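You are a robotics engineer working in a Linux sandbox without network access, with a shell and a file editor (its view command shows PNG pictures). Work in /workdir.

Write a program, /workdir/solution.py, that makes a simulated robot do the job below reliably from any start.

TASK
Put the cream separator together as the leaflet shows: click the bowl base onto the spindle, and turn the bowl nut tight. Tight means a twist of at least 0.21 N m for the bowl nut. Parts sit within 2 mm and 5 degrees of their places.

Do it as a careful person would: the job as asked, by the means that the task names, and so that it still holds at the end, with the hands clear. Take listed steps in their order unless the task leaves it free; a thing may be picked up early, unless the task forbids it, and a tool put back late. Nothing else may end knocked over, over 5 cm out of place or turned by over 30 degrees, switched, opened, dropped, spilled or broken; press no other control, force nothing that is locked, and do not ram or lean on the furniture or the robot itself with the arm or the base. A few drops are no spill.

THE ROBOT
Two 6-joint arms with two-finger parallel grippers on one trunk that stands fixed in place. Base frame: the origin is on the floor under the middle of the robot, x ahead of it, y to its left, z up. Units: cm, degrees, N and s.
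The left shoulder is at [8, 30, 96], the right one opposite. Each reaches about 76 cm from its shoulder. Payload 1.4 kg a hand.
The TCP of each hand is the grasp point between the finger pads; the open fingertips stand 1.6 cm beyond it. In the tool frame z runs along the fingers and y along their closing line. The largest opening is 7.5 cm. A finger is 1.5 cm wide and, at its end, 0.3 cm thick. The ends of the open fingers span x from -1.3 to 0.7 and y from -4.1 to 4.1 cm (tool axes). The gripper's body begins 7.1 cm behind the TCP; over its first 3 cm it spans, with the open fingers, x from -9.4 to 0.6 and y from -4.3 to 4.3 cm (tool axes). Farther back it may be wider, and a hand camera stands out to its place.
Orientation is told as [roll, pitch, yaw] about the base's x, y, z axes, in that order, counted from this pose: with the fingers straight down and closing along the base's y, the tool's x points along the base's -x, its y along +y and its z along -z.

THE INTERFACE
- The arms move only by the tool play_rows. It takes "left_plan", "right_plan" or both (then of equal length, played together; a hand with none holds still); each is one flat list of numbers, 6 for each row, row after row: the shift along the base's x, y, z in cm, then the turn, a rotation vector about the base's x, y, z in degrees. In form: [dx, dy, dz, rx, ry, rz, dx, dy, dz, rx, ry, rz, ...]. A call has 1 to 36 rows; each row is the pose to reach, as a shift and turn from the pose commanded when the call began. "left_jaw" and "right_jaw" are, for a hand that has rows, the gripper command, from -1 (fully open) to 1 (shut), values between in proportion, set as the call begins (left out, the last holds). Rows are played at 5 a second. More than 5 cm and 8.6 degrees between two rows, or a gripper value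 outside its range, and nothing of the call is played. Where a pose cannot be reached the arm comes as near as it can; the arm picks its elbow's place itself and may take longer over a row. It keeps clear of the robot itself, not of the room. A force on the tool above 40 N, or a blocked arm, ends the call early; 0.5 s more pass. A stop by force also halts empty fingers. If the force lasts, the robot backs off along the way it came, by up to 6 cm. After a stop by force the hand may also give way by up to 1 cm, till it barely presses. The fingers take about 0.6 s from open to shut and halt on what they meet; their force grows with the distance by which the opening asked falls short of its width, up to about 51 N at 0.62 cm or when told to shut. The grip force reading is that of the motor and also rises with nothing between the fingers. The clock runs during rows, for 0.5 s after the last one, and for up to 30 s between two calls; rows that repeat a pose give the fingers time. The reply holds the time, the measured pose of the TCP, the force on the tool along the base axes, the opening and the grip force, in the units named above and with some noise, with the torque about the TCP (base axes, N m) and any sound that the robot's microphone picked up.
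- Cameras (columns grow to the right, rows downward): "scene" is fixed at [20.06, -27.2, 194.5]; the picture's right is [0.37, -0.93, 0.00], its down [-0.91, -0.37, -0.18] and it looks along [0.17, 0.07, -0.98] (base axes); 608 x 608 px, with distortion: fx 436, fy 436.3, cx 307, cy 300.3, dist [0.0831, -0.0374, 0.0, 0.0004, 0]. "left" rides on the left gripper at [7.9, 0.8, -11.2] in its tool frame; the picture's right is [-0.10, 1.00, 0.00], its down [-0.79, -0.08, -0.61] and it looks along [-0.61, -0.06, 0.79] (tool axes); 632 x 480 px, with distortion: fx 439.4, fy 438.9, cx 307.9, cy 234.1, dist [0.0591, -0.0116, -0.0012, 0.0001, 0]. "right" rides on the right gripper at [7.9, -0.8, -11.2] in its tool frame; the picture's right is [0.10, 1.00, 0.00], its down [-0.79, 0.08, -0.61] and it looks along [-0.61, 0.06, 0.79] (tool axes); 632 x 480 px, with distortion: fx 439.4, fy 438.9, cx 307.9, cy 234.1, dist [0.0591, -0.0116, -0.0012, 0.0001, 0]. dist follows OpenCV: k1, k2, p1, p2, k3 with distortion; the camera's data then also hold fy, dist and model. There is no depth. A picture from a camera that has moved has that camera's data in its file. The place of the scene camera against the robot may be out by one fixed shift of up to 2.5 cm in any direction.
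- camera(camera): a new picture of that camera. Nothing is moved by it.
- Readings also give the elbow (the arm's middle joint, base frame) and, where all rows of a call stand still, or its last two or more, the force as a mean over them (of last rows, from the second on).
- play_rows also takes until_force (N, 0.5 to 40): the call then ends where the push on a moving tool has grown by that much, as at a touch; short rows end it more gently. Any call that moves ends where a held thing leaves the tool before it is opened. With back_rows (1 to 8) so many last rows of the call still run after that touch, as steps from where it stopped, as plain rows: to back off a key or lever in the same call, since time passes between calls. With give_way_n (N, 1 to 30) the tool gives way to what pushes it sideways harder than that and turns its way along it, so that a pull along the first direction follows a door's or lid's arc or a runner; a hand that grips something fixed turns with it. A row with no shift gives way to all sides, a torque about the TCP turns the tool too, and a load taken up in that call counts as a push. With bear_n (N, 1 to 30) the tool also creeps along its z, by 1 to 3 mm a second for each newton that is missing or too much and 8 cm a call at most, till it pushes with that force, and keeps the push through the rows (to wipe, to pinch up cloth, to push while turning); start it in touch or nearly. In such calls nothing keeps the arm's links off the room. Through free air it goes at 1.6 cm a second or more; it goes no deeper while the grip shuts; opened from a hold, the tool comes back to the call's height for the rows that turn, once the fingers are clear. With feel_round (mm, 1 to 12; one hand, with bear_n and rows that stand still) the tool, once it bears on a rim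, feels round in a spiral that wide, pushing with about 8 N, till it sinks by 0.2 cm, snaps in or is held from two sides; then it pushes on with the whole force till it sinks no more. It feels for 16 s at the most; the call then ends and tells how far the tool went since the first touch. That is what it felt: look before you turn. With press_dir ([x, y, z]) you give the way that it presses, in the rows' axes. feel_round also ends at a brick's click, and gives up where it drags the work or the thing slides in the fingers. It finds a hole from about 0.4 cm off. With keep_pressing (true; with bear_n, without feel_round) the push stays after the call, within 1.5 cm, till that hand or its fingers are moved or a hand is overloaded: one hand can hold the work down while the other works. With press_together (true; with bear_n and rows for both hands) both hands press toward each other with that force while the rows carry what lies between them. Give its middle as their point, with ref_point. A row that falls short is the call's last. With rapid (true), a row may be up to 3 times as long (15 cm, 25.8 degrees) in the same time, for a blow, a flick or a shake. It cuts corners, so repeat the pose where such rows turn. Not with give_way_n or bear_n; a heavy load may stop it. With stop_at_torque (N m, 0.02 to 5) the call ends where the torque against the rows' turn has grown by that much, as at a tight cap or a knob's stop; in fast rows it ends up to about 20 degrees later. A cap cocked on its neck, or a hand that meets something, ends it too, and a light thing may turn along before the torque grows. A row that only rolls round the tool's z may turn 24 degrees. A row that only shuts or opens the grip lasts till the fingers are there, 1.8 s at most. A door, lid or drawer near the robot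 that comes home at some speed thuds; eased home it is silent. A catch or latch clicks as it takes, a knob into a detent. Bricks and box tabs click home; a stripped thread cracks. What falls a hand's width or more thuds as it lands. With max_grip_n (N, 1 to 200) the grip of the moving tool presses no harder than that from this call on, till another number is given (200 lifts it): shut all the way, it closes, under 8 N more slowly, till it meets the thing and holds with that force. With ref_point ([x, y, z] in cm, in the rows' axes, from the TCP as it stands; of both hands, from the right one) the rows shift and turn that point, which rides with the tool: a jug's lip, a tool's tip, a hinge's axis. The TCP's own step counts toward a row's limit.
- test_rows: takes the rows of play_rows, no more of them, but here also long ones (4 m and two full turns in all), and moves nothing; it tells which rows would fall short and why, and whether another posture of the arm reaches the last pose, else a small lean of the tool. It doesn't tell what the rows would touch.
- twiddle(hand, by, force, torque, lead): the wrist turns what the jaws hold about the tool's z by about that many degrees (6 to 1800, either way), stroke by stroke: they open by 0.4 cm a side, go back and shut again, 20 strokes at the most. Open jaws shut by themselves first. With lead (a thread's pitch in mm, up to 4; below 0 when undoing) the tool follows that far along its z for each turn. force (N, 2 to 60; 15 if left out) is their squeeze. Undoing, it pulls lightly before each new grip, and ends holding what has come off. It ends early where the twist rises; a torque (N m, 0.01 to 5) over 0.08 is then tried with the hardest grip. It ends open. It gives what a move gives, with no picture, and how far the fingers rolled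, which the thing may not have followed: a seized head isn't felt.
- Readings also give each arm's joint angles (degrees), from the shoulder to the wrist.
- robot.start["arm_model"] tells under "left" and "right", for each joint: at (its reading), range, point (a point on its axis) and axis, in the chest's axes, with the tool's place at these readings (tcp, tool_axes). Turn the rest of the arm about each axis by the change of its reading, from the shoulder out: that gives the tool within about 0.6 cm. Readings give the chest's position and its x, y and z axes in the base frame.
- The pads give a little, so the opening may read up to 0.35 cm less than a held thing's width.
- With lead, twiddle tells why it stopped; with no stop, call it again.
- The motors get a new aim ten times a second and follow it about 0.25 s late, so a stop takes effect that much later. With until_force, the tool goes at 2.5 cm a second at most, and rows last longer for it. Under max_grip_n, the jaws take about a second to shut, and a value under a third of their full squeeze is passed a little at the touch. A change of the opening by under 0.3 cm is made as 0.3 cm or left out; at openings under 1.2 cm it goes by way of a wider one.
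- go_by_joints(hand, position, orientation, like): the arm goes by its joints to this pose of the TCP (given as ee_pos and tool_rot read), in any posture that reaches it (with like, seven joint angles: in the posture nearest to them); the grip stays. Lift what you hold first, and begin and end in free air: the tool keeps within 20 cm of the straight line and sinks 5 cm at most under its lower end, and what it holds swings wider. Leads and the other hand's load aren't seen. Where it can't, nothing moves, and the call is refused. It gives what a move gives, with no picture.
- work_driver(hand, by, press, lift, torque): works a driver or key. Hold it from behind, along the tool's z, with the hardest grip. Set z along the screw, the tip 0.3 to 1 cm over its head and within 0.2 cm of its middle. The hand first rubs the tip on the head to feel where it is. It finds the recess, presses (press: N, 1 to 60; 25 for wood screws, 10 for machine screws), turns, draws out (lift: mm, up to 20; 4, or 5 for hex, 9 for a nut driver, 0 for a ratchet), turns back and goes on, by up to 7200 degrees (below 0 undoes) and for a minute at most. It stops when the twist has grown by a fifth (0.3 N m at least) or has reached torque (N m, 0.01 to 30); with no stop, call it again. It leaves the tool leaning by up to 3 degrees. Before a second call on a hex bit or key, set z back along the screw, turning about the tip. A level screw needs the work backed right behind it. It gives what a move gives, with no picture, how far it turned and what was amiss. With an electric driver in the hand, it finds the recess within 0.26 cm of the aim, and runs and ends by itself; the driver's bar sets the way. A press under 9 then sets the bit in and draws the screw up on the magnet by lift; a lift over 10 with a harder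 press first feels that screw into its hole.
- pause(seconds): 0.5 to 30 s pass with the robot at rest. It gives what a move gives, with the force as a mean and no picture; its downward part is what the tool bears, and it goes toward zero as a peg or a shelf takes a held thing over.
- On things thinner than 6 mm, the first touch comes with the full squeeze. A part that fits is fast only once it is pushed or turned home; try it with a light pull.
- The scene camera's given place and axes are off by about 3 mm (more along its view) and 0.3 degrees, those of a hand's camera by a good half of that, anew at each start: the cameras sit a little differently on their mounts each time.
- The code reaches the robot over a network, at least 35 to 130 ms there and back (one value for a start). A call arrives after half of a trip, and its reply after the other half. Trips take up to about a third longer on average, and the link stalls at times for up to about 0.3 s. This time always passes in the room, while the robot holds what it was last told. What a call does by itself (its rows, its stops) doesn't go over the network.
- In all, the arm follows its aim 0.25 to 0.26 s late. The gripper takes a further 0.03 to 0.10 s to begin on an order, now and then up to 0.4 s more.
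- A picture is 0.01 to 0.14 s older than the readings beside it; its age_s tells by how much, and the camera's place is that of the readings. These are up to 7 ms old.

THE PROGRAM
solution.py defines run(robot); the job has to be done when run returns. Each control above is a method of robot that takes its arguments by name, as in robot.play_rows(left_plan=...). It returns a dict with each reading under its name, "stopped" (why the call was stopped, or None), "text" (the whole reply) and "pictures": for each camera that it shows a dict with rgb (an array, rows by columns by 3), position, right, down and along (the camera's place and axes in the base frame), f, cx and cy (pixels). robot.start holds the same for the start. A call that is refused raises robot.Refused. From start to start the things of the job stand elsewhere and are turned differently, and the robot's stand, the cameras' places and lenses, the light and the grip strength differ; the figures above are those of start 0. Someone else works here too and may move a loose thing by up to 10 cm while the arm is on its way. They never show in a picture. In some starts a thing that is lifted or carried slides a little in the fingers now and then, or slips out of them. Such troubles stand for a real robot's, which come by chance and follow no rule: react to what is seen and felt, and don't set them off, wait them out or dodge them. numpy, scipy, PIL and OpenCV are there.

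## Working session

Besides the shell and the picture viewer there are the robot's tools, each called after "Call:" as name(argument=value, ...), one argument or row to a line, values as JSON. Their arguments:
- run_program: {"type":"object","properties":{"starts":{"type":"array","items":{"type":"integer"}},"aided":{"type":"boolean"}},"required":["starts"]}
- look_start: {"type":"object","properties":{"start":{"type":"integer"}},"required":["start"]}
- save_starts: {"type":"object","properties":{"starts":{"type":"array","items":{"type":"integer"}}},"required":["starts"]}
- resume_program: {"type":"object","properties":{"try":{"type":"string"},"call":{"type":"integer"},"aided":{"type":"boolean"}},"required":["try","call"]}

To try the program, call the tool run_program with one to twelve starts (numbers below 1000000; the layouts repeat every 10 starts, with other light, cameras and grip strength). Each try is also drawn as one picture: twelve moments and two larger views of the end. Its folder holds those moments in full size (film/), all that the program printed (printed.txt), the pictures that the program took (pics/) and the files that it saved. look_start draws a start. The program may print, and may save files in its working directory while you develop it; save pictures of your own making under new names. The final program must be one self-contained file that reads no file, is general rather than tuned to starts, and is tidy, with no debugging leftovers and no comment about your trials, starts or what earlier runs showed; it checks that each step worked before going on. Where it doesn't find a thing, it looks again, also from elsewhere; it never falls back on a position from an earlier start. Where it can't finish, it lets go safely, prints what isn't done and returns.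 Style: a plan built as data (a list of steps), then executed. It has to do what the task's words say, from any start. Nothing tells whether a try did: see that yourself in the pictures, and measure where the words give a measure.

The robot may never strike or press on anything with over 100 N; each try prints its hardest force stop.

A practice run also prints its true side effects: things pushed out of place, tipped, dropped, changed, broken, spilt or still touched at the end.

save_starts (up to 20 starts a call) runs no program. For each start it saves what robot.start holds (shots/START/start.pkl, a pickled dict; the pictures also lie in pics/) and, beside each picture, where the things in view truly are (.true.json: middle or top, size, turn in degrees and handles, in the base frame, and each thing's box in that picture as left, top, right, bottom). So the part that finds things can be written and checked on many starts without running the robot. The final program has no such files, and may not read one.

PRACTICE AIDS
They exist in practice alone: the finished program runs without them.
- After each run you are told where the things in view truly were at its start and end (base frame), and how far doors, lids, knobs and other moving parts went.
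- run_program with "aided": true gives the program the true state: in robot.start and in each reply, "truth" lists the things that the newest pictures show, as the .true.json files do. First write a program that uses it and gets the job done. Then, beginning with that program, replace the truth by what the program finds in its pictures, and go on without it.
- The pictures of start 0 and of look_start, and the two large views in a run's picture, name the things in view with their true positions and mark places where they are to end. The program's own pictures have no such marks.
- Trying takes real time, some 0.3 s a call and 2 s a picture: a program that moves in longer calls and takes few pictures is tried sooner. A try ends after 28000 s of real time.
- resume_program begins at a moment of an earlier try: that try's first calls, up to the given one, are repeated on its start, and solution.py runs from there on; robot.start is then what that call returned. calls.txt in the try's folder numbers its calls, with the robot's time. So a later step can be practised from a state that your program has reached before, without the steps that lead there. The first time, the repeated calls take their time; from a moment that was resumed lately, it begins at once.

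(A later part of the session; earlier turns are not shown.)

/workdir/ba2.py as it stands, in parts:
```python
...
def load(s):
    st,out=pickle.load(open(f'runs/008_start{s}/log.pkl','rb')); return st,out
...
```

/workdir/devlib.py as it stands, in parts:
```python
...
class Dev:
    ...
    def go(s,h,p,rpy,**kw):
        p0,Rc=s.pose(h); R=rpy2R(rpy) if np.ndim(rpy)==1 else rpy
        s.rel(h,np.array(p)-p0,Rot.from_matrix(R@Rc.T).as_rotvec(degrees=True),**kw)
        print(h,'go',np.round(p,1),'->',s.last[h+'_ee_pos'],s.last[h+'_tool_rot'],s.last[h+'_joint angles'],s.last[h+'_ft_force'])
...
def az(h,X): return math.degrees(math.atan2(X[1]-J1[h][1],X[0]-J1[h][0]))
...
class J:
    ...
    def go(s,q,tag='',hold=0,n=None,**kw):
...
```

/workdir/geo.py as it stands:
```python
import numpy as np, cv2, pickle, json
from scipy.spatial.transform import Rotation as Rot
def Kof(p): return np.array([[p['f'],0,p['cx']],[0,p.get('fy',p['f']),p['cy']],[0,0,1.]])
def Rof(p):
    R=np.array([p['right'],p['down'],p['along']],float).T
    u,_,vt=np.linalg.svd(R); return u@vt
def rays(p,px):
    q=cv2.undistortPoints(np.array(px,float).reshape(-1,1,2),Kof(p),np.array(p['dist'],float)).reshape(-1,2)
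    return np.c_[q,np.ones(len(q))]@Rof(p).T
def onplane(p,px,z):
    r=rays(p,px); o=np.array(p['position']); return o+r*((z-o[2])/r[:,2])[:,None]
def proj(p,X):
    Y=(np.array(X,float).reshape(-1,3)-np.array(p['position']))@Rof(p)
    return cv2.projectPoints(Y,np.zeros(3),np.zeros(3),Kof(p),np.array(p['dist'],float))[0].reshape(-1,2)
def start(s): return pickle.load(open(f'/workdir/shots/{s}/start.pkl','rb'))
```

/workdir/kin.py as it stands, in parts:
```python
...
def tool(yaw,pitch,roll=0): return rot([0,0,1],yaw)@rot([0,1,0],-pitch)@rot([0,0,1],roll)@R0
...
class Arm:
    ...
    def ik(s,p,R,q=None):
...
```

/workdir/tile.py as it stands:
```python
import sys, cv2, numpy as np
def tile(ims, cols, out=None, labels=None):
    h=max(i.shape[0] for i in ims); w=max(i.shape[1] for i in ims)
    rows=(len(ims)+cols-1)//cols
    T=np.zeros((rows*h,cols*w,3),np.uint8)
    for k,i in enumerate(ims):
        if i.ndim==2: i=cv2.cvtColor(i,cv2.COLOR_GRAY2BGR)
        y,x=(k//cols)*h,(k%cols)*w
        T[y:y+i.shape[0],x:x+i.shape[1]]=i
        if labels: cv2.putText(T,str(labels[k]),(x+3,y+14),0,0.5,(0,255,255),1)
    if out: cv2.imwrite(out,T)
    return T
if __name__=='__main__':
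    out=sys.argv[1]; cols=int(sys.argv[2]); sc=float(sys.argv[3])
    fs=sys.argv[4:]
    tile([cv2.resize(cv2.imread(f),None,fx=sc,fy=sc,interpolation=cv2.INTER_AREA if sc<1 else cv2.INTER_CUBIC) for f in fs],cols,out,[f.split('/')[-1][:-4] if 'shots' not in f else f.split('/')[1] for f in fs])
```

View /workdir/v/a.png

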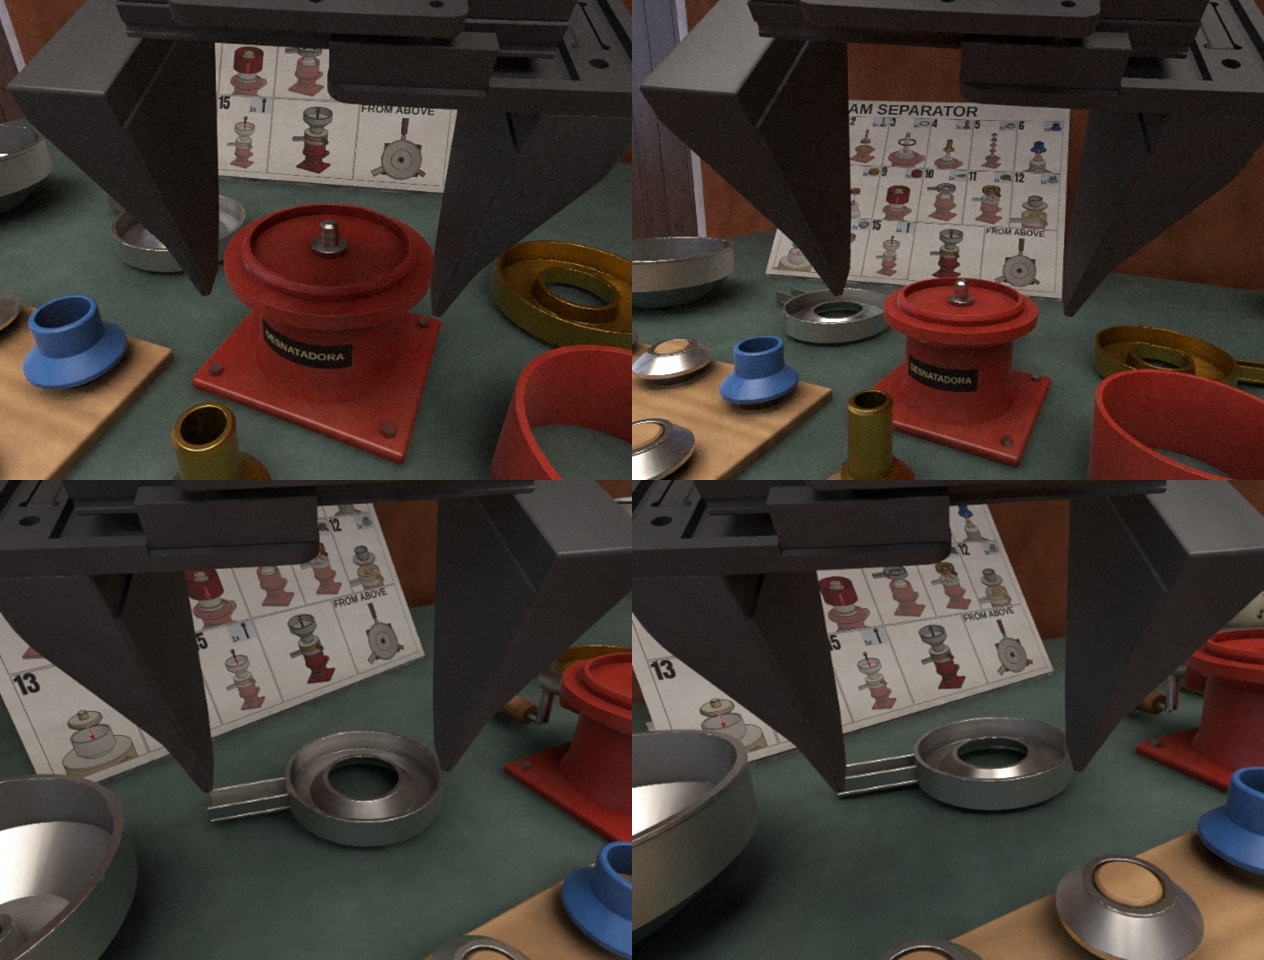

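```bash
cd /workdir && python3 -c "
import geo,cv2,numpy as np
from tile import tile
ims=[]
for s in range(12):
    st=geo.start(s); p=st['pictures']['scene']
    X,Y=np.meshgrid(np.arange(95,20,-.25),np.arange(50,-85,-.25),indexing='ij')
    u=geo.proj(p,np.c_[X.ravel(),Y.ravel(),np.full(X.size,75.)]).reshape(*X.shape,2).astype(np.float32)
    ims.append(cv2.remap(p['rgb'][:,:,::-1],u,None,cv2.INTER_CUBIC))
    print(s,st['chest position'],np.round(p['position'],1),round(p['f']),p['rgb'].shape, st['left_joint angles'],st['right_joint angles'])
tile(ims,3,'v/a.png',list(range(12)))
st=geo.start(0); print(st.keys()); print({k:v for k,v in st['pictures']['left'].items() if k!='rgb'}); print(st['arm_model']['right'])
"
```

```text
0 [-0.01, 0.0, 95.99] [ 20.1 -27.2 194.5] 436 (608, 608, 3) [0.4, 4.7, 0.0, 88.1, 87.1, 89.8, -0.3] [-57.2, 2.0, 0.0, 90.9, 86.7, 90.0, -57.0]
1 [-0.0, -0.02, 95.99] [ 30.9 -30.8 189.6] 575 (608, 608, 3) [30.3, 14.1, 0.0, 84.6, 81.4, 89.5, 29.8] [-33.9, 5.1, 0.0, 95.6, 79.2, 90.6, -33.7]
2 [0.0, -0.0, 96.01] [ 34.8 -24.4 193.2] 653 (608, 608, 3) [-32.0, 4.5, 0.0, 96.3, 78.7, 90.6, -31.8] [-34.0, 5.0, 0.0, 95.7, 79.3, 90.6, -33.8]
3 [0.0, 0.0, 96.01] [ 31.   26.4 190.4] 477 (608, 608, 3) [29.4, 12.6, 0.0, 86.5, 80.7, 89.5, 29.1] [-32.6, 5.6, 0.0, 94.7, 79.4, 90.7, -32.3]
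4 [-0.0, 0.01, 95.99] [ 32.6  29.2 187.7] 524 (608, 608, 3) [-32.1, 5.3, 0.0, 89.3, 85.0, 90.7, -31.9] [-34.0, 5.3, 0.0, 95.3, 79.1, 90.6, -33.9]
5 [-0.0, 0.0, 95.99] [ 15.2 -41.3 220.9] 779 (608, 608, 3) [30.2, 14.4, 0.0, 84.1, 81.2, 89.5, 30.2] [-34.1, 4.2, 0.0, 97.0, 78.4, 90.6, -33.9]
6 [-0.0, -0.01, 95.99] [ 11.   28.4 219.7] 712 (608, 608, 3) [-31.8, 4.5, 0.0, 96.5, 78.5, 90.6, -31.5] [-34.3, 5.1, 0.0, 95.6, 78.9, 90.7, -33.9]
7 [-0.01, -0.0, 96.0] [ 31.5   9.8 192.9] 494 (608, 608, 3) [-33.5, 4.3, 0.0, 96.6, 78.7, 90.6, -33.4] [-32.3, 5.3, 0.0, 95.3, 79.2, 90.5, -32.2]
8 [-0.0, 0.01, 96.01] [ 30.1 -40.6 180.8] 537 (608, 608, 3) [27.5, 9.9, 0.0, 84.1, 85.7, 89.5, 27.2] [-33.3, 5.0, 0.0, 95.6, 78.9, 90.4, -33.0]
9 [-0.02, 0.01, 96.0] [ 34.8 -21.4 193.8] 586 (608, 608, 3) [-33.9, 4.1, 0.0, 96.8, 78.5, 90.5, -33.8] [-31.7, 4.7, 0.0, 96.0, 78.9, 90.4, -31.6]
10 [0.0, 0.01, 95.99] [ 16.8 -39.4 194.3] 599 (608, 608, 3) [48.7, 26.9, 0.0, 66.8, 85.9, 90.3, 48.5] [-20.7, 0.9, 0.0, 99.9, 79.1, 90.3, -21.4]
11 [-0.01, 0.01, 96.0] [ 35.5  -9.1 191.4] 503 (608, 608, 3) [28.2, 10.5, 0.0, 89.1, 81.0, 89.6, 27.8] [-33.6, 4.1, 0.0, 96.8, 78.6, 90.4, -33.4]
dict_keys(['stopped', 'text', 'time_s', 'left_ee_pos', 'left_tool_rot', 'left_ft_force', 'left_torque', 'left_gripper_width', 'left_gripper_force', 'left_joint angles', 'left_elbow', 'right_ee_pos', 'right_tool_rot', 'right_ft_force', 'right_torque', 'right_gripper_width', 'right_gripper_force', 'right_joint angles', 'right_elbow', 'chest position', 'chest axes', 'pictures', 'arm_model'])
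{'position': array([ 22.6 ,  30.58, 114.28]), 'right': array([ 0.1077,  0.9942, -0.003 ]), 'down': array([ 0.7837, -0.083 ,  0.6155]), 'along': array([ 0.6117, -0.0687, -0.7881]), 'f': 439.4, 'cx': 307.9, 'cy': 234.1, 'fy': 438.9, 'dist': array([ 0.0591, -0.0116, -0.0012,  0.0001,  0.    ]), 'model': 'radial', 'age_s': 0.034}
{'at': [-57.22, 2.03, 0.0, 90.85, 86.67, 89.99, -56.96], 'range': [[-148.0, 173.0], [-88.0, 118.0], [0.0, 0.0], [2.0, 175.0], [-88.0, 88.0], [2.0, 178.0], [-118.0, 118.0]], 'point': [[6.0, -30.0, -4.09], [7.08, -31.68, 0.0], [7.08, -31.68, 0.0], [7.59, -32.47, 26.38], [21.0, -53.29, 31.14], [23.17, -56.66, 23.77], [21.05, -53.37, 20.21]], 'axis': [[0.0, 0.0, 1.0], [0.8408, 0.5414, 0.0], [0.0, 0.0, 0.0], [0.8408, 0.5414, 0.0], [0.8408, 0.5414, 0.0], [-0.5414, 0.8407, -0.0077], [0.0043, -0.0064, -1.0]], 'slides': [False, False, False, False, False, False, False], 'tcp': [16.7, -53.43, 7.09], 'tool_axes': [[-1.0, 0.0045, -0.0043], [0.0046, 1.0, -0.0064], [0.0043, -0.0064, -1.0]]}
```

View /workdir/v/a.png

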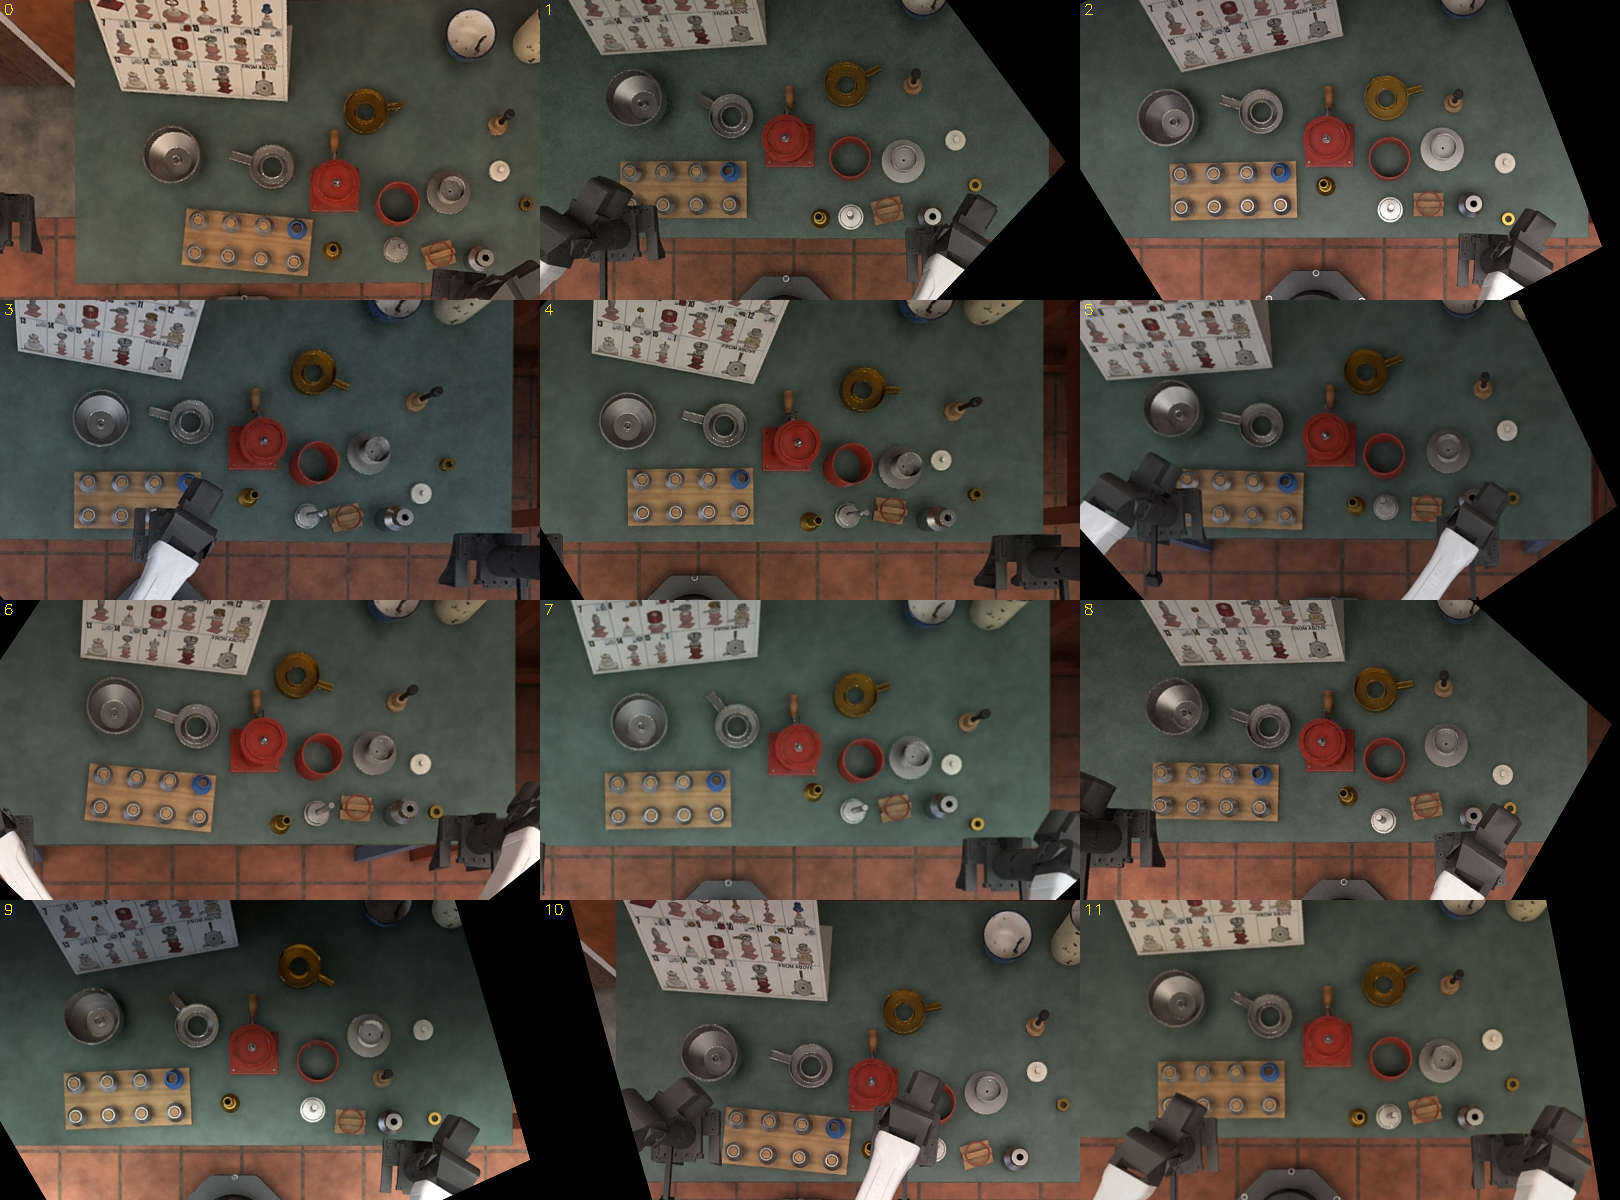

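```bash
cd /workdir && cat > solution.py <<'EOF'
import sys; sys.path.insert(0,'/workdir')
from devlib import *
def run(robot):
    out=[]; A={h:J(robot,h) for h in('left','right')}
    def goq(h,q):
        a=A[h]; q0=a.q.copy(); n=max(1,math.ceil(np.abs(q-q0).max()/100))
        for k in range(1,n+1): r=a.go(q0+(q-q0)*k/n,hold=2)
        return r
    park={h:np.array([s*70,0,90,80,90,0.]) for h,s in(('left',1),('right',-1))}
    for h in A: r=goq(h,park[h])
    sc=robot.camera(camera='scene'); out.append(('scene',r,sc))
    tr=sc['truth']; tr=tr['scene'] if isinstance(tr,dict) and 'scene' in tr else tr
    things=tr['things'] if isinstance(tr,dict) else tr
    dx=np.mean([t['centre'][0] for t in things if t['name']=='cone disc'])
    if dx<40: h='right'; views=[((50,-22,100),35),((62,-16,90),45)]
    else: h='left'; views=[((55,18,100),40),((68,13,90),52)]
    for p,pt in views:
        q,e=A[h].A.ik(np.array(p,float),tool(az(h,p),pt),A[h].q); r=goq(h,q); out.append((h,r,robot.camera(camera=h)))
    goq(h,A[h].A.ik(np.array(views[0][0],float),tool(az(h,views[0][0]),views[0][1]),A[h].q)[0])
    pickle.dump((robot.start,out),open('log.pkl','wb'))
EOF
```

```text
(no output)
```

Call:
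run_program(
  starts=[20,21,32,23,24,25,26,27,28,29],
  aided=true,
)

```text
start 20: the program ran to its end; ended at 18 s after 8 calls; force stops 0; side effects: none; picture: runs/010_start20/film.png
truly, at the start (base frame, cm): bowl seal middle [31.9, -59.2, 76.2], turned -75.0 degrees; milk distributor middle [33.2, -32.4, 76.7], turned -112.0 degrees; cone disc middle [32.5, 1.7, 76.7], turned -95.0 degrees; cone disc middle [31.7, -6.5, 76.7], turned -95.0 degrees; cone disc middle [30.9, -14.6, 76.7], turned -95.0 degrees; cone disc middle [30.1, -22.8, 76.7], turned -95.0 degrees; cone disc middle [40.6, 0.9, 76.7], turned -95.0 degrees; cone disc middle [39.8, -7.2, 76.7], turned -95.0 degrees; cone disc middle [39.1, -15.4, 76.7], turned -95.0 degrees; top disc middle [38.3, -23.6, 77.6], turned -95.0 degrees; bowl hood middle [30.6, -68.6, 77.6], turned -89.0 degrees; bowl guard middle [44.2, -48.3, 76.7], turned -95.0 degrees; skim spout middle [54.8, -14.8, 75.2], turned 73.0 degrees; cream spout middle [68.1, -42.8, 75.2], turned -79.0 degrees; float chamber middle [47.7, -61.7, 76.2], turned -92.0 degrees; milk float middle [53.1, -74.6, 75.0], turned -54.0 degrees
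truly, at the end (base frame, cm): bowl seal middle [31.9, -59.2, 76.2], turned -75.0 degrees; milk distributor middle [33.2, -32.4, 76.7], turned -112.0 degrees; cone disc middle [32.5, 1.7, 76.7], turned -95.0 degrees; cone disc middle [31.7, -6.5, 76.7], turned -95.0 degrees; cone disc middle [30.9, -14.6, 76.7], turned -95.0 degrees; cone disc middle [30.1, -22.8, 76.7], turned -95.0 degrees; cone disc middle [40.6, 0.9, 76.7], turned -95.0 degrees; cone disc middle [39.8, -7.2, 76.7], turned -95.0 degrees; cone disc middle [39.1, -15.4, 76.7], turned -95.0 degrees; top disc middle [38.3, -23.6, 77.6], turned -95.0 degrees; bowl hood middle [30.6, -68.6, 77.6], turned -89.0 degrees; bowl guard middle [44.2, -48.3, 76.7], turned -95.0 degrees; skim spout middle [54.8, -14.8, 75.2], turned 73.0 degrees; cream spout middle [68.1, -42.8, 75.2], turned -79.0 degrees; float chamber middle [47.7, -61.7, 76.2], turned -92.0 degrees; milk float middle [53.1, -74.6, 75.0], turned -54.0 degrees

start 21: the program ran to its end; ended at 15 s after 8 calls; force stops 0; side effects: none; picture: runs/010_start21/film.png
truly, at the start (base frame, cm): bowl seal middle [42.1, -37.8, 76.2], turned -77.0 degrees; milk distributor middle [40.1, -20.8, 76.7], turned -85.0 degrees; cone disc middle [43.0, 26.0, 76.7], turned -90.0 degrees; cone disc middle [43.0, 17.8, 76.7], turned -90.0 degrees; cone disc middle [43.1, 9.6, 76.7], turned -90.0 degrees; cone disc middle [43.2, 1.4, 76.7], turned -90.0 degrees; cone disc middle [51.2, 26.1, 76.7], turned -90.0 degrees; cone disc middle [51.2, 17.9, 76.7], turned -90.0 degrees; cone disc middle [51.3, 9.7, 76.7], turned -90.0 degrees; top disc middle [51.4, 1.5, 77.6], turned -90.0 degrees; bowl hood middle [40.1, -48.2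, 77.6], turned -91.0 degrees; bowl guard middle [54.6, -28.4, 76.7], turned -85.0 degrees; skim spout middle [66.7, 3.8, 75.2], turned 60.0 degrees; cream spout middle [74.5, -29.0, 75.2], turned -62.0 degrees; float chamber middle [54.6, -41.7, 76.2], turned -90.0 degrees; milk float middle [60.0, -54.9, 75.0], turned -101.0 degrees
truly, at the end (base frame, cm): bowl seal middle [42.1, -37.8, 76.2], turned -77.0 degrees; milk distributor middle [40.1, -20.8, 76.7], turned -85.0 degrees; cone disc middle [43.0, 26.0, 76.7], turned -90.0 degrees; cone disc middle [43.0, 17.8, 76.7], turned -90.0 degrees; cone disc middle [43.1, 9.6, 76.7], turned -90.0 degrees; cone disc middle [43.2, 1.4, 76.7], turned -90.0 degrees; cone disc middle [51.2, 26.1, 76.7], turned -90.0 degrees; cone disc middle [51.2, 17.9, 76.7], turned -90.0 degrees; cone disc middle [51.3, 9.7, 76.7], turned -90.0 degrees; top disc middle [51.4, 1.5, 77.6], turned -90.0 degrees; bowl hood middle [40.1, -48.2, 77.6], turned -91.0 degrees; bowl guard middle [54.6, -28.4, 76.7], turned -85.0 degrees; skim spout middle [66.7, 3.8, 75.2], turned 60.0 degrees; cream spout middle [74.5, -29.0, 75.2], turned -62.0 degrees; float chamber middle [54.6, -41.7, 76.2], turned -90.0 degrees; milk float middle [60.0, -54.9, 75.0], turned -101.0 degrees

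start 32: the program ran to its end; ended at 16 s after 8 calls; force stops 0; side effects: none; picture: runs/010_start32/film.png
truly, at the start (base frame, cm): bowl seal middle [43.5, -38.0, 76.2], turned -90.0 degrees; milk distributor middle [48.2, -12.0, 76.7], turned -88.0 degrees; cone disc middle [42.5, 23.4, 76.7], turned -89.0 degrees; cone disc middle [42.7, 15.2, 76.7], turned -89.0 degrees; cone disc middle [42.9, 7.0, 76.7], turned -89.0 degrees; cone disc middle [43.1, -1.2, 76.7], turned -89.0 degrees; cone disc middle [50.7, 23.6, 76.7], turned -89.0 degrees; cone disc middle [50.9, 15.4, 76.7], turned -89.0 degrees; cone disc middle [51.1, 7.2, 76.7], turned -89.0 degrees; top disc middle [51.3, -1.0, 77.6], turned -89.0 degrees; bowl hood middle [43.2, -48.2, 77.6], turned -121.0 degrees; bowl guard middle [54.4, -28.1, 76.7], turned -98.0 degrees; skim spout middle [67.4, 6.5, 75.2], turned 73.0 degrees; cream spout middle [70.6, -29.3, 75.2], turned -73.0 degrees; float chamber middle [57.5, -41.5, 76.2], turned -90.0 degrees; milk float middle [54.0, -57.5, 75.0], turned -101.0 degrees
truly, at the end (base frame, cm): bowl seal middle [43.5, -38.0, 76.2], turned -90.0 degrees; milk distributor middle [48.2, -12.0, 76.7], turned -88.0 degrees; cone disc middle [42.5, 23.4, 76.7], turned -89.0 degrees; cone disc middle [42.7, 15.2, 76.7], turned -89.0 degrees; cone disc middle [42.9, 7.0, 76.7], turned -89.0 degrees; cone disc middle [43.1, -1.2, 76.7], turned -89.0 degrees; cone disc middle [50.7, 23.6, 76.7], turned -89.0 degrees; cone disc middle [50.9, 15.4, 76.7], turned -89.0 degrees; cone disc middle [51.1, 7.2, 76.7], turned -89.0 degrees; top disc middle [51.3, -1.0, 77.6], turned -89.0 degrees; bowl hood middle [43.2, -48.2,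 77.6], turned -121.0 degrees; bowl guard middle [54.4, -28.1, 76.7], turned -98.0 degrees; skim spout middle [67.4, 6.5, 75.2], turned 73.0 degrees; cream spout middle [70.6, -29.3, 75.2], turned -73.0 degrees; float chamber middle [57.5, -41.5, 76.2], turned -90.0 degrees; milk float middle [54.0, -57.5, 75.0], turned -101.0 degrees

start 23: the program ran to its end; ended at 16 s after 8 calls; force stops 0; side effects: none; picture: runs/010_start23/film.png
truly, at the start (base frame, cm): bowl seal middle [41.2, -36.4, 76.2], turned -77.0 degrees; milk distributor middle [46.1, -11.9, 76.7], turned -81.0 degrees; cone disc middle [40.9, 28.4, 76.7], turned -90.0 degrees; cone disc middle [40.9, 20.2, 76.7], turned -90.0 degrees; cone disc middle [41.0, 12.0, 76.7], turned -90.0 degrees; cone disc middle [41.0, 3.8, 76.7], turned -90.0 degrees; cone disc middle [49.1, 28.5, 76.7], turned -90.0 degrees; cone disc middle [49.1, 20.3, 76.7], turned -90.0 degrees; cone disc middle [49.2, 12.1, 76.7], turned -90.0 degrees; top disc middle [49.2, 3.9, 77.6], turned -90.0 degrees; bowl hood middle [40.8, -47.1, 77.6], turned -99.0 degrees; bowl guard middle [54.1, -27.2, 76.7], turned -87.0 degrees; skim spout middle [65.3, 5.7, 75.2], turned 74.0 degrees; cream spout middle [76.4, -29.5, 75.2], turned -112.0 degrees; float chamber middle [57.5, -42.1, 76.2], turned -83.0 degrees; milk float middle [47.4, -55.4, 75.0], turned -90.0 degrees
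truly, at the end (base frame, cm): bowl seal middle [41.2, -36.4, 76.2], turned -77.0 degrees; milk distributor middle [46.1, -11.9, 76.7], turned -81.0 degrees; cone disc middle [40.9, 28.4, 76.7], turned -90.0 degrees; cone disc middle [40.9, 20.2, 76.7], turned -90.0 degrees; cone disc middle [41.0, 12.0, 76.7], turned -90.0 degrees; cone disc middle [41.0, 3.8, 76.7], turned -90.0 degrees; cone disc middle [49.1, 28.5, 76.7], turned -90.0 degrees; cone disc middle [49.1, 20.3, 76.7], turned -90.0 degrees; cone disc middle [49.2, 12.1, 76.7], turned -90.0 degrees; top disc middle [49.2, 3.9, 77.6], turned -90.0 degrees; bowl hood middle [40.8, -47.1, 77.6], turned -99.0 degrees; bowl guard middle [54.1, -27.2, 76.7], turned -87.0 degrees; skim spout middle [65.3, 5.7, 75.2], turned 74.0 degrees; cream spout middle [76.4, -29.5, 75.2], turned -112.0 degrees; float chamber middle [57.5, -42.1, 76.2], turned -83.0 degrees; milk float middle [47.4, -55.4, 75.0], turned -90.0 degrees

start 24: the program ran to its end; ended at 15 s after 8 calls; force stops 0; side effects: none; picture: runs/010_start24/film.png
truly, at the start (base frame, cm): bowl seal middle [42.9, -39.1, 76.2], turned -99.0 degrees; milk distributor middle [40.1, -19.0, 76.7], turned -84.0 degrees; cone disc middle [42.2, 23.8, 76.7], turned -89.0 degrees; cone disc middle [42.3, 15.6, 76.7], turned -89.0 degrees; cone disc middle [42.4, 7.4, 76.7], turned -89.0 degrees; cone disc middle [42.5, -0.8, 76.7], turned -89.0 degrees; cone disc middle [50.4, 23.9, 76.7], turned -89.0 degrees; cone disc middle [50.5, 15.7, 76.7], turned -89.0 degrees; cone disc middle [50.6, 7.5, 76.7], turned -89.0 degrees; top disc middle [50.7, -0.7, 77.6], turned -89.0 degrees; bowl hood middle [40.7, -49.3,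 77.6], turned -90.0 degrees; bowl guard middle [54.0, -27.3, 76.7], turned -94.0 degrees; skim spout middle [65.0, 5.7, 75.2], turned 74.0 degrees; cream spout middle [73.3, -33.9, 75.2], turned -89.0 degrees; float chamber middle [54.0, -41.8, 76.2], turned -92.0 degrees; milk float middle [55.8, -52.3, 75.0], turned -105.0 degrees
truly, at the end (base frame, cm): bowl seal middle [42.9, -39.1, 76.2], turned -99.0 degrees; milk distributor middle [40.1, -19.0, 76.7], turned -84.0 degrees; cone disc middle [42.2, 23.8, 76.7], turned -89.0 degrees; cone disc middle [42.3, 15.6, 76.7], turned -89.0 degrees; cone disc middle [42.4, 7.4, 76.7], turned -89.0 degrees; cone disc middle [42.5, -0.8, 76.7], turned -89.0 degrees; cone disc middle [50.5, 15.7, 76.7], turned -89.0 degrees; cone disc middle [50.6, 7.5, 76.7], turned -89.0 degrees; top disc middle [50.7, -0.7, 77.6], turned -89.0 degrees; bowl hood middle [40.7, -49.3, 77.6], turned -90.0 degrees; bowl guard middle [54.0, -27.3, 76.7], turned -94.0 degrees; skim spout middle [65.0, 5.7, 75.2], turned 74.0 degrees; cream spout middle [73.3, -33.9, 75.2], turned -89.0 degrees; float chamber middle [54.0, -41.8, 76.2], turned -92.0 degrees; milk float middle [55.8, -52.3, 75.0], turned -105.0 degrees; milk tank middle [64.2, 27.6, 77.3], turned -111.0 degrees

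start 25: the program ran to its end; ended at 20 s after 9 calls; force stops 0; side effects: none; picture: runs/010_start25/film.png
truly, at the start (base frame, cm): bowl seal middle [42.3, -37.2, 76.2], turned -93.0 degrees; milk distributor middle [43.1, -19.2, 76.7], turned -88.0 degrees; cone disc middle [40.8, 22.4, 76.7], turned -92.0 degrees; cone disc middle [40.6, 14.2, 76.7], turned -92.0 degrees; cone disc middle [40.4, 6.0, 76.7], turned -92.0 degrees; cone disc middle [40.2, -2.2, 76.7], turned -92.0 degrees; cone disc middle [49.0, 22.2, 76.7], turned -92.0 degrees; cone disc middle [48.8, 14.0, 76.7], turned -92.0 degrees; cone disc middle [48.6, 5.8, 76.7], turned -92.0 degrees; top disc middle [48.4, -2.4, 77.6], turned -92.0 degrees; bowl hood middle [44.0, -48.4, 77.6], turned -99.0 degrees; bowl guard middle [54.9, -26.8, 76.7], turned -112.0 degrees; skim spout middle [63.4, 6.8, 75.2], turned 77.0 degrees; cream spout middle [77.2, -23.6, 75.2], turned -67.0 degrees; float chamber middle [57.0, -42.5, 76.2], turned -94.0 degrees; milk float middle [62.4, -57.4, 75.0], turned -57.0 degrees
truly, at the end (base frame, cm): bowl seal middle [42.3, -37.2, 76.2], turned -93.0 degrees; milk distributor middle [43.1, -19.2, 76.7], turned -88.0 degrees; cone disc middle [40.6, 14.2, 76.7], turned -92.0 degrees; cone disc middle [40.4, 6.0, 76.7], turned -92.0 degrees; cone disc middle [40.2, -2.2, 76.7], turned -92.0 degrees; cone disc middle [49.0, 22.2, 76.7], turned -92.0 degrees; cone disc middle [48.8, 14.0, 76.7], turned -92.0 degrees; cone disc middle [48.6, 5.8, 76.7], turned -92.0 degrees; top disc middle [48.4, -2.4, 77.6], turned -92.0 degrees; bowl hood middle [44.0, -48.4, 77.6], turned -99.0 degrees; bowl guard middle [54.9, -26.8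, 76.7], turned -112.0 degrees; skim spout middle [63.4, 6.8, 75.2], turned 77.0 degrees; cream spout middle [77.2, -23.6, 75.2], turned -67.0 degrees; float chamber middle [57.0, -42.5, 76.2], turned -94.0 degrees; milk float middle [62.4, -57.4, 75.0], turned -57.0 degrees; milk tank middle [65.4, 24.8, 77.3], turned -93.0 degrees

start 26: the program ran to its end; ended at 15 s after 8 calls; force stops 0; side effects: none; picture: runs/010_start26/film.png
truly, at the start (base frame, cm): bowl seal middle [43.8, -38.2, 76.2], turned -95.0 degrees; milk distributor middle [39.9, -19.4, 76.7], turned -84.0 degrees; cone disc middle [43.7, 26.1, 76.7], turned -96.0 degrees; cone disc middle [42.9, 17.9, 76.7], turned -96.0 degrees; cone disc middle [42.1, 9.8, 76.7], turned -96.0 degrees; cone disc middle [41.3, 1.6, 76.7], turned -96.0 degrees; cone disc middle [51.9, 25.2, 76.7], turned -96.0 degrees; cone disc middle [51.0, 17.1, 76.7], turned -96.0 degrees; cone disc middle [50.2, 8.9, 76.7], turned -96.0 degrees; top disc middle [49.4, 0.8, 77.6], turned -96.0 degrees; bowl hood middle [42.3, -48.4, 77.6], turned -112.0 degrees; bowl guard middle [56.0, -28.0, 76.7], turned -94.0 degrees; skim spout middle [64.9, 4.5, 75.2], turned 70.0 degrees; cream spout middle [76.1, -25.2, 75.2], turned -109.0 degrees; float chamber middle [57.7, -43.0, 76.2], turned -90.0 degrees; milk float middle [55.0, -54.6, 75.0], turned -114.0 degrees
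truly, at the end (base frame, cm): bowl seal middle [43.8, -38.2, 76.2], turned -95.0 degrees; milk distributor middle [39.9, -19.4, 76.7], turned -84.0 degrees; cone disc middle [43.7, 26.1, 76.7], turned -96.0 degrees; cone disc middle [42.9, 17.9, 76.7], turned -96.0 degrees; cone disc middle [42.1, 9.8, 76.7], turned -96.0 degrees; cone disc middle [41.3, 1.6, 76.7], turned -96.0 degrees; cone disc middle [51.0, 17.1, 76.7], turned -96.0 degrees; cone disc middle [50.2, 8.9, 76.7], turned -96.0 degrees; top disc middle [49.4, 0.8, 77.6], turned -96.0 degrees; bowl hood middle [42.3, -48.4, 77.6], turned -112.0 degrees; bowl guard middle [56.0, -28.0, 76.7], turned -94.0 degrees; skim spout middle [64.9, 4.5, 75.2], turned 70.0 degrees; cream spout middle [76.1, -25.2, 75.2], turned -109.0 degrees; float chamber middle [57.7, -43.0, 76.2], turned -90.0 degrees; milk float middle [55.0, -54.6, 75.0], turned -114.0 degrees; milk tank middle [67.5, 22.5, 77.3], turned -90.0 degrees

start 27: the program ran to its end; ended at 16 s after 8 calls; force stops 0; side effects: none; picture: runs/010_start27/film.png
truly, at the start (base frame, cm): bowl seal middle [44.6, -38.9, 76.2], turned -80.0 degrees; milk distributor middle [48.7, -18.2, 76.7], turned -85.0 degrees; cone disc middle [42.4, 31.0, 76.7], turned -89.0 degrees; cone disc middle [42.6, 22.8, 76.7], turned -89.0 degrees; cone disc middle [42.7, 14.6, 76.7], turned -89.0 degrees; cone disc middle [42.9, 6.4, 76.7], turned -89.0 degrees; cone disc middle [50.6, 31.1, 76.7], turned -89.0 degrees; cone disc middle [50.8, 22.9, 76.7], turned -89.0 degrees; cone disc middle [50.9, 14.7, 76.7], turned -89.0 degrees; top disc middle [51.1, 6.6, 77.6], turned -89.0 degrees; bowl hood middle [45.0, -49.4,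 77.6], turned -84.0 degrees; bowl guard middle [56.1, -29.3, 76.7], turned -91.0 degrees; skim spout middle [67.2, 3.1, 75.2], turned 40.0 degrees; cream spout middle [73.5, -30.5, 75.2], turned -73.0 degrees; float chamber middle [57.5, -43.0, 76.2], turned -91.0 degrees; milk float middle [55.8, -53.4, 75.0], turned -88.0 degrees
truly, at the end (base frame, cm): bowl seal middle [44.6, -38.9, 76.2], turned -80.0 degrees; milk distributor middle [48.7, -18.2, 76.7], turned -85.0 degrees; cone disc middle [42.4, 31.0, 76.7], turned -89.0 degrees; cone disc middle [42.6, 22.8, 76.7], turned -89.0 degrees; cone disc middle [42.7, 14.6, 76.7], turned -89.0 degrees; cone disc middle [42.9, 6.4, 76.7], turned -89.0 degrees; cone disc middle [50.6, 31.1, 76.7], turned -89.0 degrees; cone disc middle [50.8, 22.9, 76.7], turned -89.0 degrees; cone disc middle [50.9, 14.7, 76.7], turned -89.0 degrees; top disc middle [51.1, 6.6, 77.6], turned -89.0 degrees; bowl hood middle [45.0, -49.4, 77.6], turned -84.0 degrees; bowl guard middle [56.1, -29.3, 76.7], turned -91.0 degrees; skim spout middle [67.2, 3.1, 75.2], turned 40.0 degrees; cream spout middle [73.5, -30.5, 75.2], turned -73.0 degrees; float chamber middle [57.5, -43.0, 76.2], turned -91.0 degrees; milk float middle [55.8, -53.4, 75.0], turned -88.0 degrees

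start 28: the program ran to its end; ended at 16 s after 8 calls; force stops 0; side effects: none; picture: runs/010_start28/film.png
truly, at the start (base frame, cm): bowl seal middle [44.1, -37.6, 76.2], turned -79.0 degrees; milk distributor middle [46.7, -17.5, 76.7], turned -94.0 degrees; cone disc middle [44.0, 28.4, 76.7], turned -91.0 degrees; cone disc middle [43.9, 20.2, 76.7], turned -91.0 degrees; cone disc middle [43.7, 12.0, 76.7], turned -91.0 degrees; cone disc middle [43.5, 3.8, 76.7], turned -91.0 degrees; cone disc middle [52.2, 28.2, 76.7], turned -91.0 degrees; cone disc middle [52.1, 20.0, 76.7], turned -91.0 degrees; cone disc middle [51.9, 11.8, 76.7], turned -91.0 degrees; top disc middle [51.7, 3.6, 77.6], turned -91.0 degrees; bowl hood middle [41.0, -49.1, 77.6], turned -95.0 degrees; bowl guard middle [55.2, -27.5, 76.7], turned -93.0 degrees; skim spout middle [64.9, 4.5, 75.2], turned 70.0 degrees; cream spout middle [73.8, -26.9, 75.2], turned -79.0 degrees; float chamber middle [59.7, -42.7, 76.2], turned -92.0 degrees; milk float middle [52.1, -57.1, 75.0], turned -112.0 degrees
truly, at the end (base frame, cm): bowl seal middle [44.1, -37.6, 76.2], turned -79.0 degrees; milk distributor middle [46.7, -17.5, 76.7], turned -94.0 degrees; cone disc middle [44.0, 28.4, 76.7], turned -91.0 degrees; cone disc middle [43.9, 20.2, 76.7], turned -91.0 degrees; cone disc middle [43.7, 12.0, 76.7], turned -91.0 degrees; cone disc middle [43.5, 3.8, 76.7], turned -91.0 degrees; cone disc middle [52.2, 28.2, 76.7], turned -91.0 degrees; cone disc middle [52.1, 20.0, 76.7], turned -91.0 degrees; cone disc middle [51.9, 11.8, 76.7], turned -91.0 degrees; top disc middle [51.7, 3.6, 77.6], turned -91.0 degrees; bowl hood middle [41.0, -49.1, 77.6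], turned -95.0 degrees; bowl guard middle [55.2, -27.5, 76.7], turned -93.0 degrees; skim spout middle [64.9, 4.5, 75.2], turned 70.0 degrees; cream spout middle [73.8, -26.9, 75.2], turned -79.0 degrees; float chamber middle [59.7, -42.7, 76.2], turned -92.0 degrees; milk float middle [52.1, -57.1, 75.0], turned -112.0 degrees

start 29: the program ran to its end; ended at 20 s after 9 calls; force stops 0; side effects: none; picture: runs/010_start29/film.png
truly, at the start (base frame, cm): bowl seal middle [41.0, -37.4, 76.2], turned -93.0 degrees; milk distributor middle [45.8, -6.9, 76.7], turned -84.0 degrees; cone disc middle [42.3, 31.1, 76.7], turned -88.0 degrees; cone disc middle [42.6, 22.9, 76.7], turned -88.0 degrees; cone disc middle [43.0, 14.7, 76.7], turned -88.0 degrees; cone disc middle [43.3, 6.5, 76.7], turned -88.0 degrees; cone disc middle [50.5, 31.4, 76.7], turned -88.0 degrees; cone disc middle [50.8, 23.2, 76.7], turned -88.0 degrees; cone disc middle [51.2, 15.1, 76.7], turned -88.0 degrees; top disc middle [51.5, 6.9, 77.6], turned -88.0 degrees; bowl hood middle [40.8, -47.0, 77.6], turned -90.0 degrees; bowl guard middle [55.7, -28.9, 76.7], turned -93.0 degrees; skim spout middle [67.1, 2.9, 75.2], turned 41.0 degrees; cream spout middle [79.1, -26.3, 75.2], turned -117.0 degrees; float chamber middle [62.9, -42.2, 76.2], turned -86.0 degrees; milk float middle [64.3, -55.9, 75.0], turned -54.0 degrees
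truly, at the end (base frame, cm): bowl seal middle [41.0, -37.4, 76.2], turned -93.0 degrees; milk distributor middle [45.8, -6.9, 76.7], turned -84.0 degrees; cone disc middle [42.3, 31.1, 76.7], turned -88.0 degrees; cone disc middle [42.6, 22.9, 76.7], turned -88.0 degrees; cone disc middle [43.0, 14.7, 76.7], turned -88.0 degrees; cone disc middle [43.3, 6.5, 76.7], turned -88.0 degrees; cone disc middle [50.5, 31.4, 76.7], turned -88.0 degrees; cone disc middle [50.8, 23.2, 76.7], turned -88.0 degrees; cone disc middle [51.2, 15.1, 76.7], turned -88.0 degrees; top disc middle [51.5, 6.9, 77.6], turned -88.0 degrees; bowl hood middle [40.8, -47.0, 77.6], turned -90.0 degrees; bowl guard middle [55.7, -28.9, 76.7], turned -93.0 degrees; skim spout middle [67.1, 2.9, 75.2], turned 41.0 degrees; cream spout middle [79.1, -26.3, 75.2], turned -117.0 degrees; float chamber middle [62.9, -42.2, 76.2], turned -86.0 degrees; milk float middle [64.3, -55.9, 75.0], turned -54.0 degrees
```

```bash
cd /workdir && cat > leaf.py <<'EOF'
import pickle,cv2,numpy as np
from tile import tile
ims=[]
for s in (20,21,32,23,24,25,26,27,28,29):
    st,out=pickle.load(open(f'runs/010_start{s}/log.pkl','rb'))
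    h,r,c=out[-1]; im=np.ascontiguousarray(c['pictures'][h]['rgb'][::-1,::-1,::-1]); ims.append(cv2.resize(im[80:],None,fx=.62,fy=.62,interpolation=cv2.INTER_AREA))
tile(ims,4,'v/a.png')
EOF
python3 leaf.py
```

```text
(no output)
```

View /workdir/v/a.png

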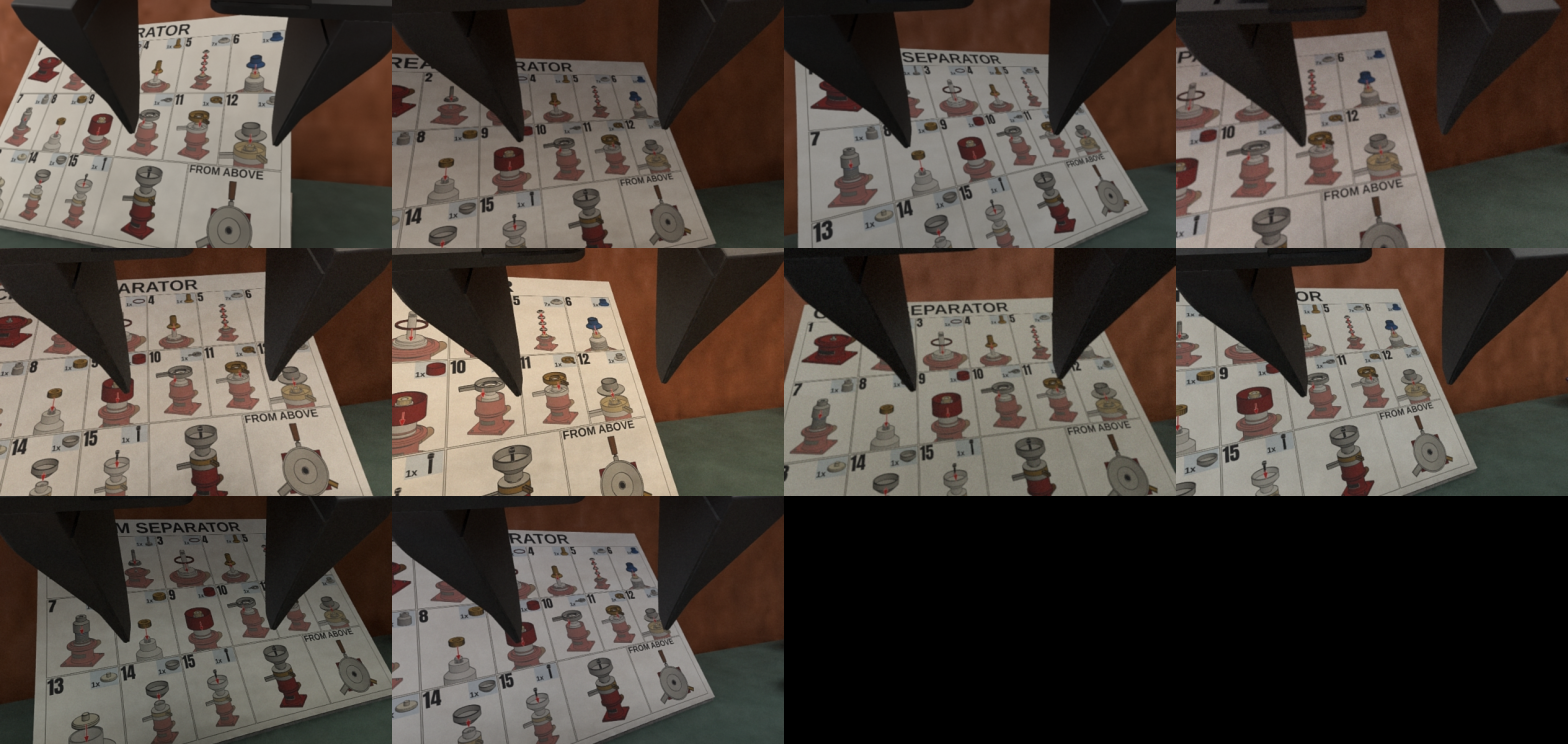

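```bash
cd /workdir && cat > leaf.py <<'EOF'
import pickle,cv2,numpy as np,geo
from tile import tile
from scipy.optimize import least_squares
ims=[]
def und(p):
    return cv2.undistort(p['rgb'],geo.Kof(p),np.array(p['dist']))[::-1,::-1,::-1].copy()
for s,k in ((27,-1),(20,-2),(25,-2)):
    st,out=pickle.load(open(f'runs/010_start{s}/log.pkl','rb'))
    h,r,c=out[k]; im=und(c['pictures'][h]); cv2.imwrite(f'v/leaf{s}.png',im); ims.append(im)
tile(ims,3,'v/a.png')
EOF
python3 leaf.py
```

```text
(no output)
```

View /workdir/v/a.png

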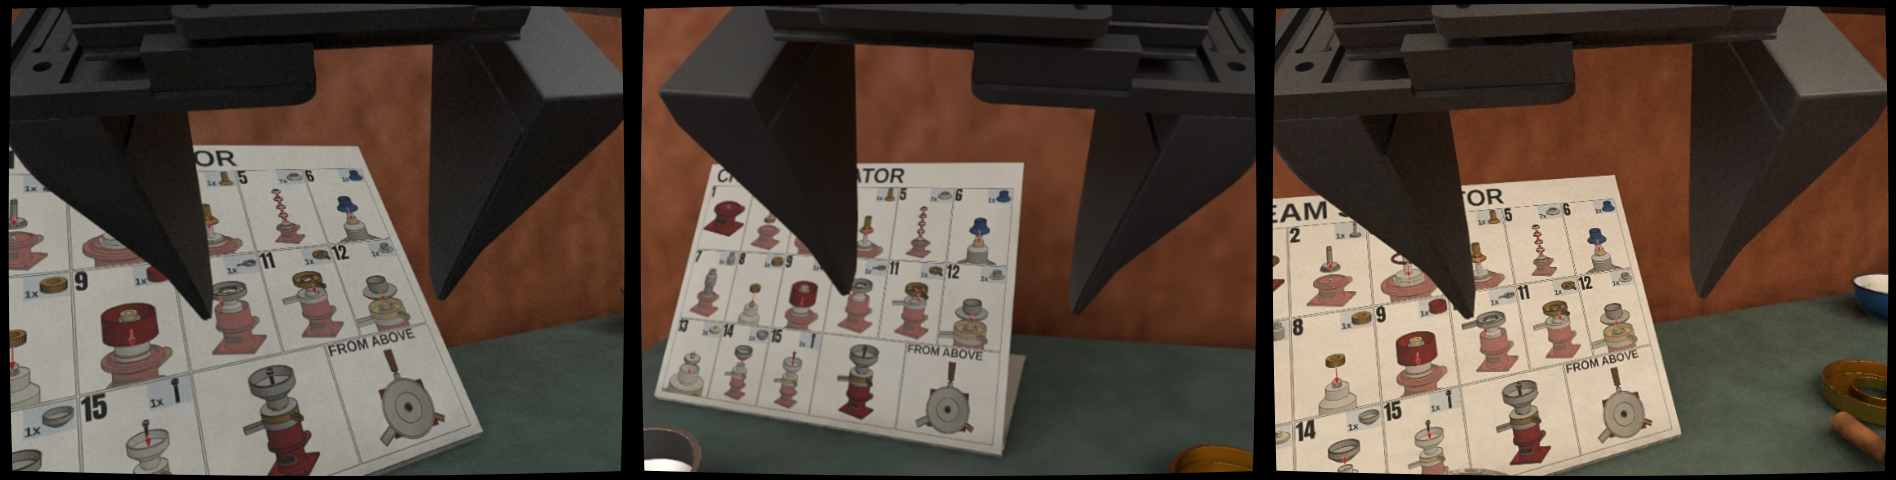

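```bash
cd /workdir && cat > leaf.py <<'EOF'
import cv2,numpy as np
from tile import tile
C={27:[(325,343),(424,321),(468,428),(362,466)],20:[(274,343),(375,351),(364,444),(264,429)],25:[(299,361),(384,344),(408,432),(320,458)]}
ims=[];ref=None
for s,c in C.items():
    im=cv2.imread(f'v/leaf{s}.png'); H=cv2.getPerspectiveTransform(np.float32(c),np.float32([(40,40),(540,40),(540,540),(40,540)]))
    w=cv2.warpPerspective(im,H,(580,580),flags=cv2.INTER_CUBIC); w=np.clip(w*(215/np.median(w,(0,1))),0,255).astype(np.uint8)
    g=cv2.cvtColor(w,cv2.COLOR_BGR2GRAY).astype(np.float32)
    if ref is None: ref=g
    else:
        M=cv2.findTransformECC(ref,g,np.eye(3,dtype=np.float32),cv2.MOTION_HOMOGRAPHY,(3,200,1e-6),None,9)[1]; w=cv2.warpPerspective(w,M,(580,580),flags=cv2.INTER_CUBIC|cv2.WARP_INVERSE_MAP)
    ims.append(w)
m=np.mean(ims,0).astype(np.uint8); m=cv2.resize(m,None,fx=1.6,fy=1.6,interpolation=cv2.INTER_CUBIC); cv2.imwrite('v/leafm.png',m)
for k in range(0,928,100):
    cv2.putText(m,str(k),(k,12),0,.4,(255,0,0)); cv2.putText(m,str(k),(0,k),0,.4,(255,0,0))
    for j in range(0,928,100): cv2.circle(m,(k,j),1,(255,0,0),-1)
cv2.imwrite('v/a.png',m)
EOF
python3 leaf.py
```

```text
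(no output)
```

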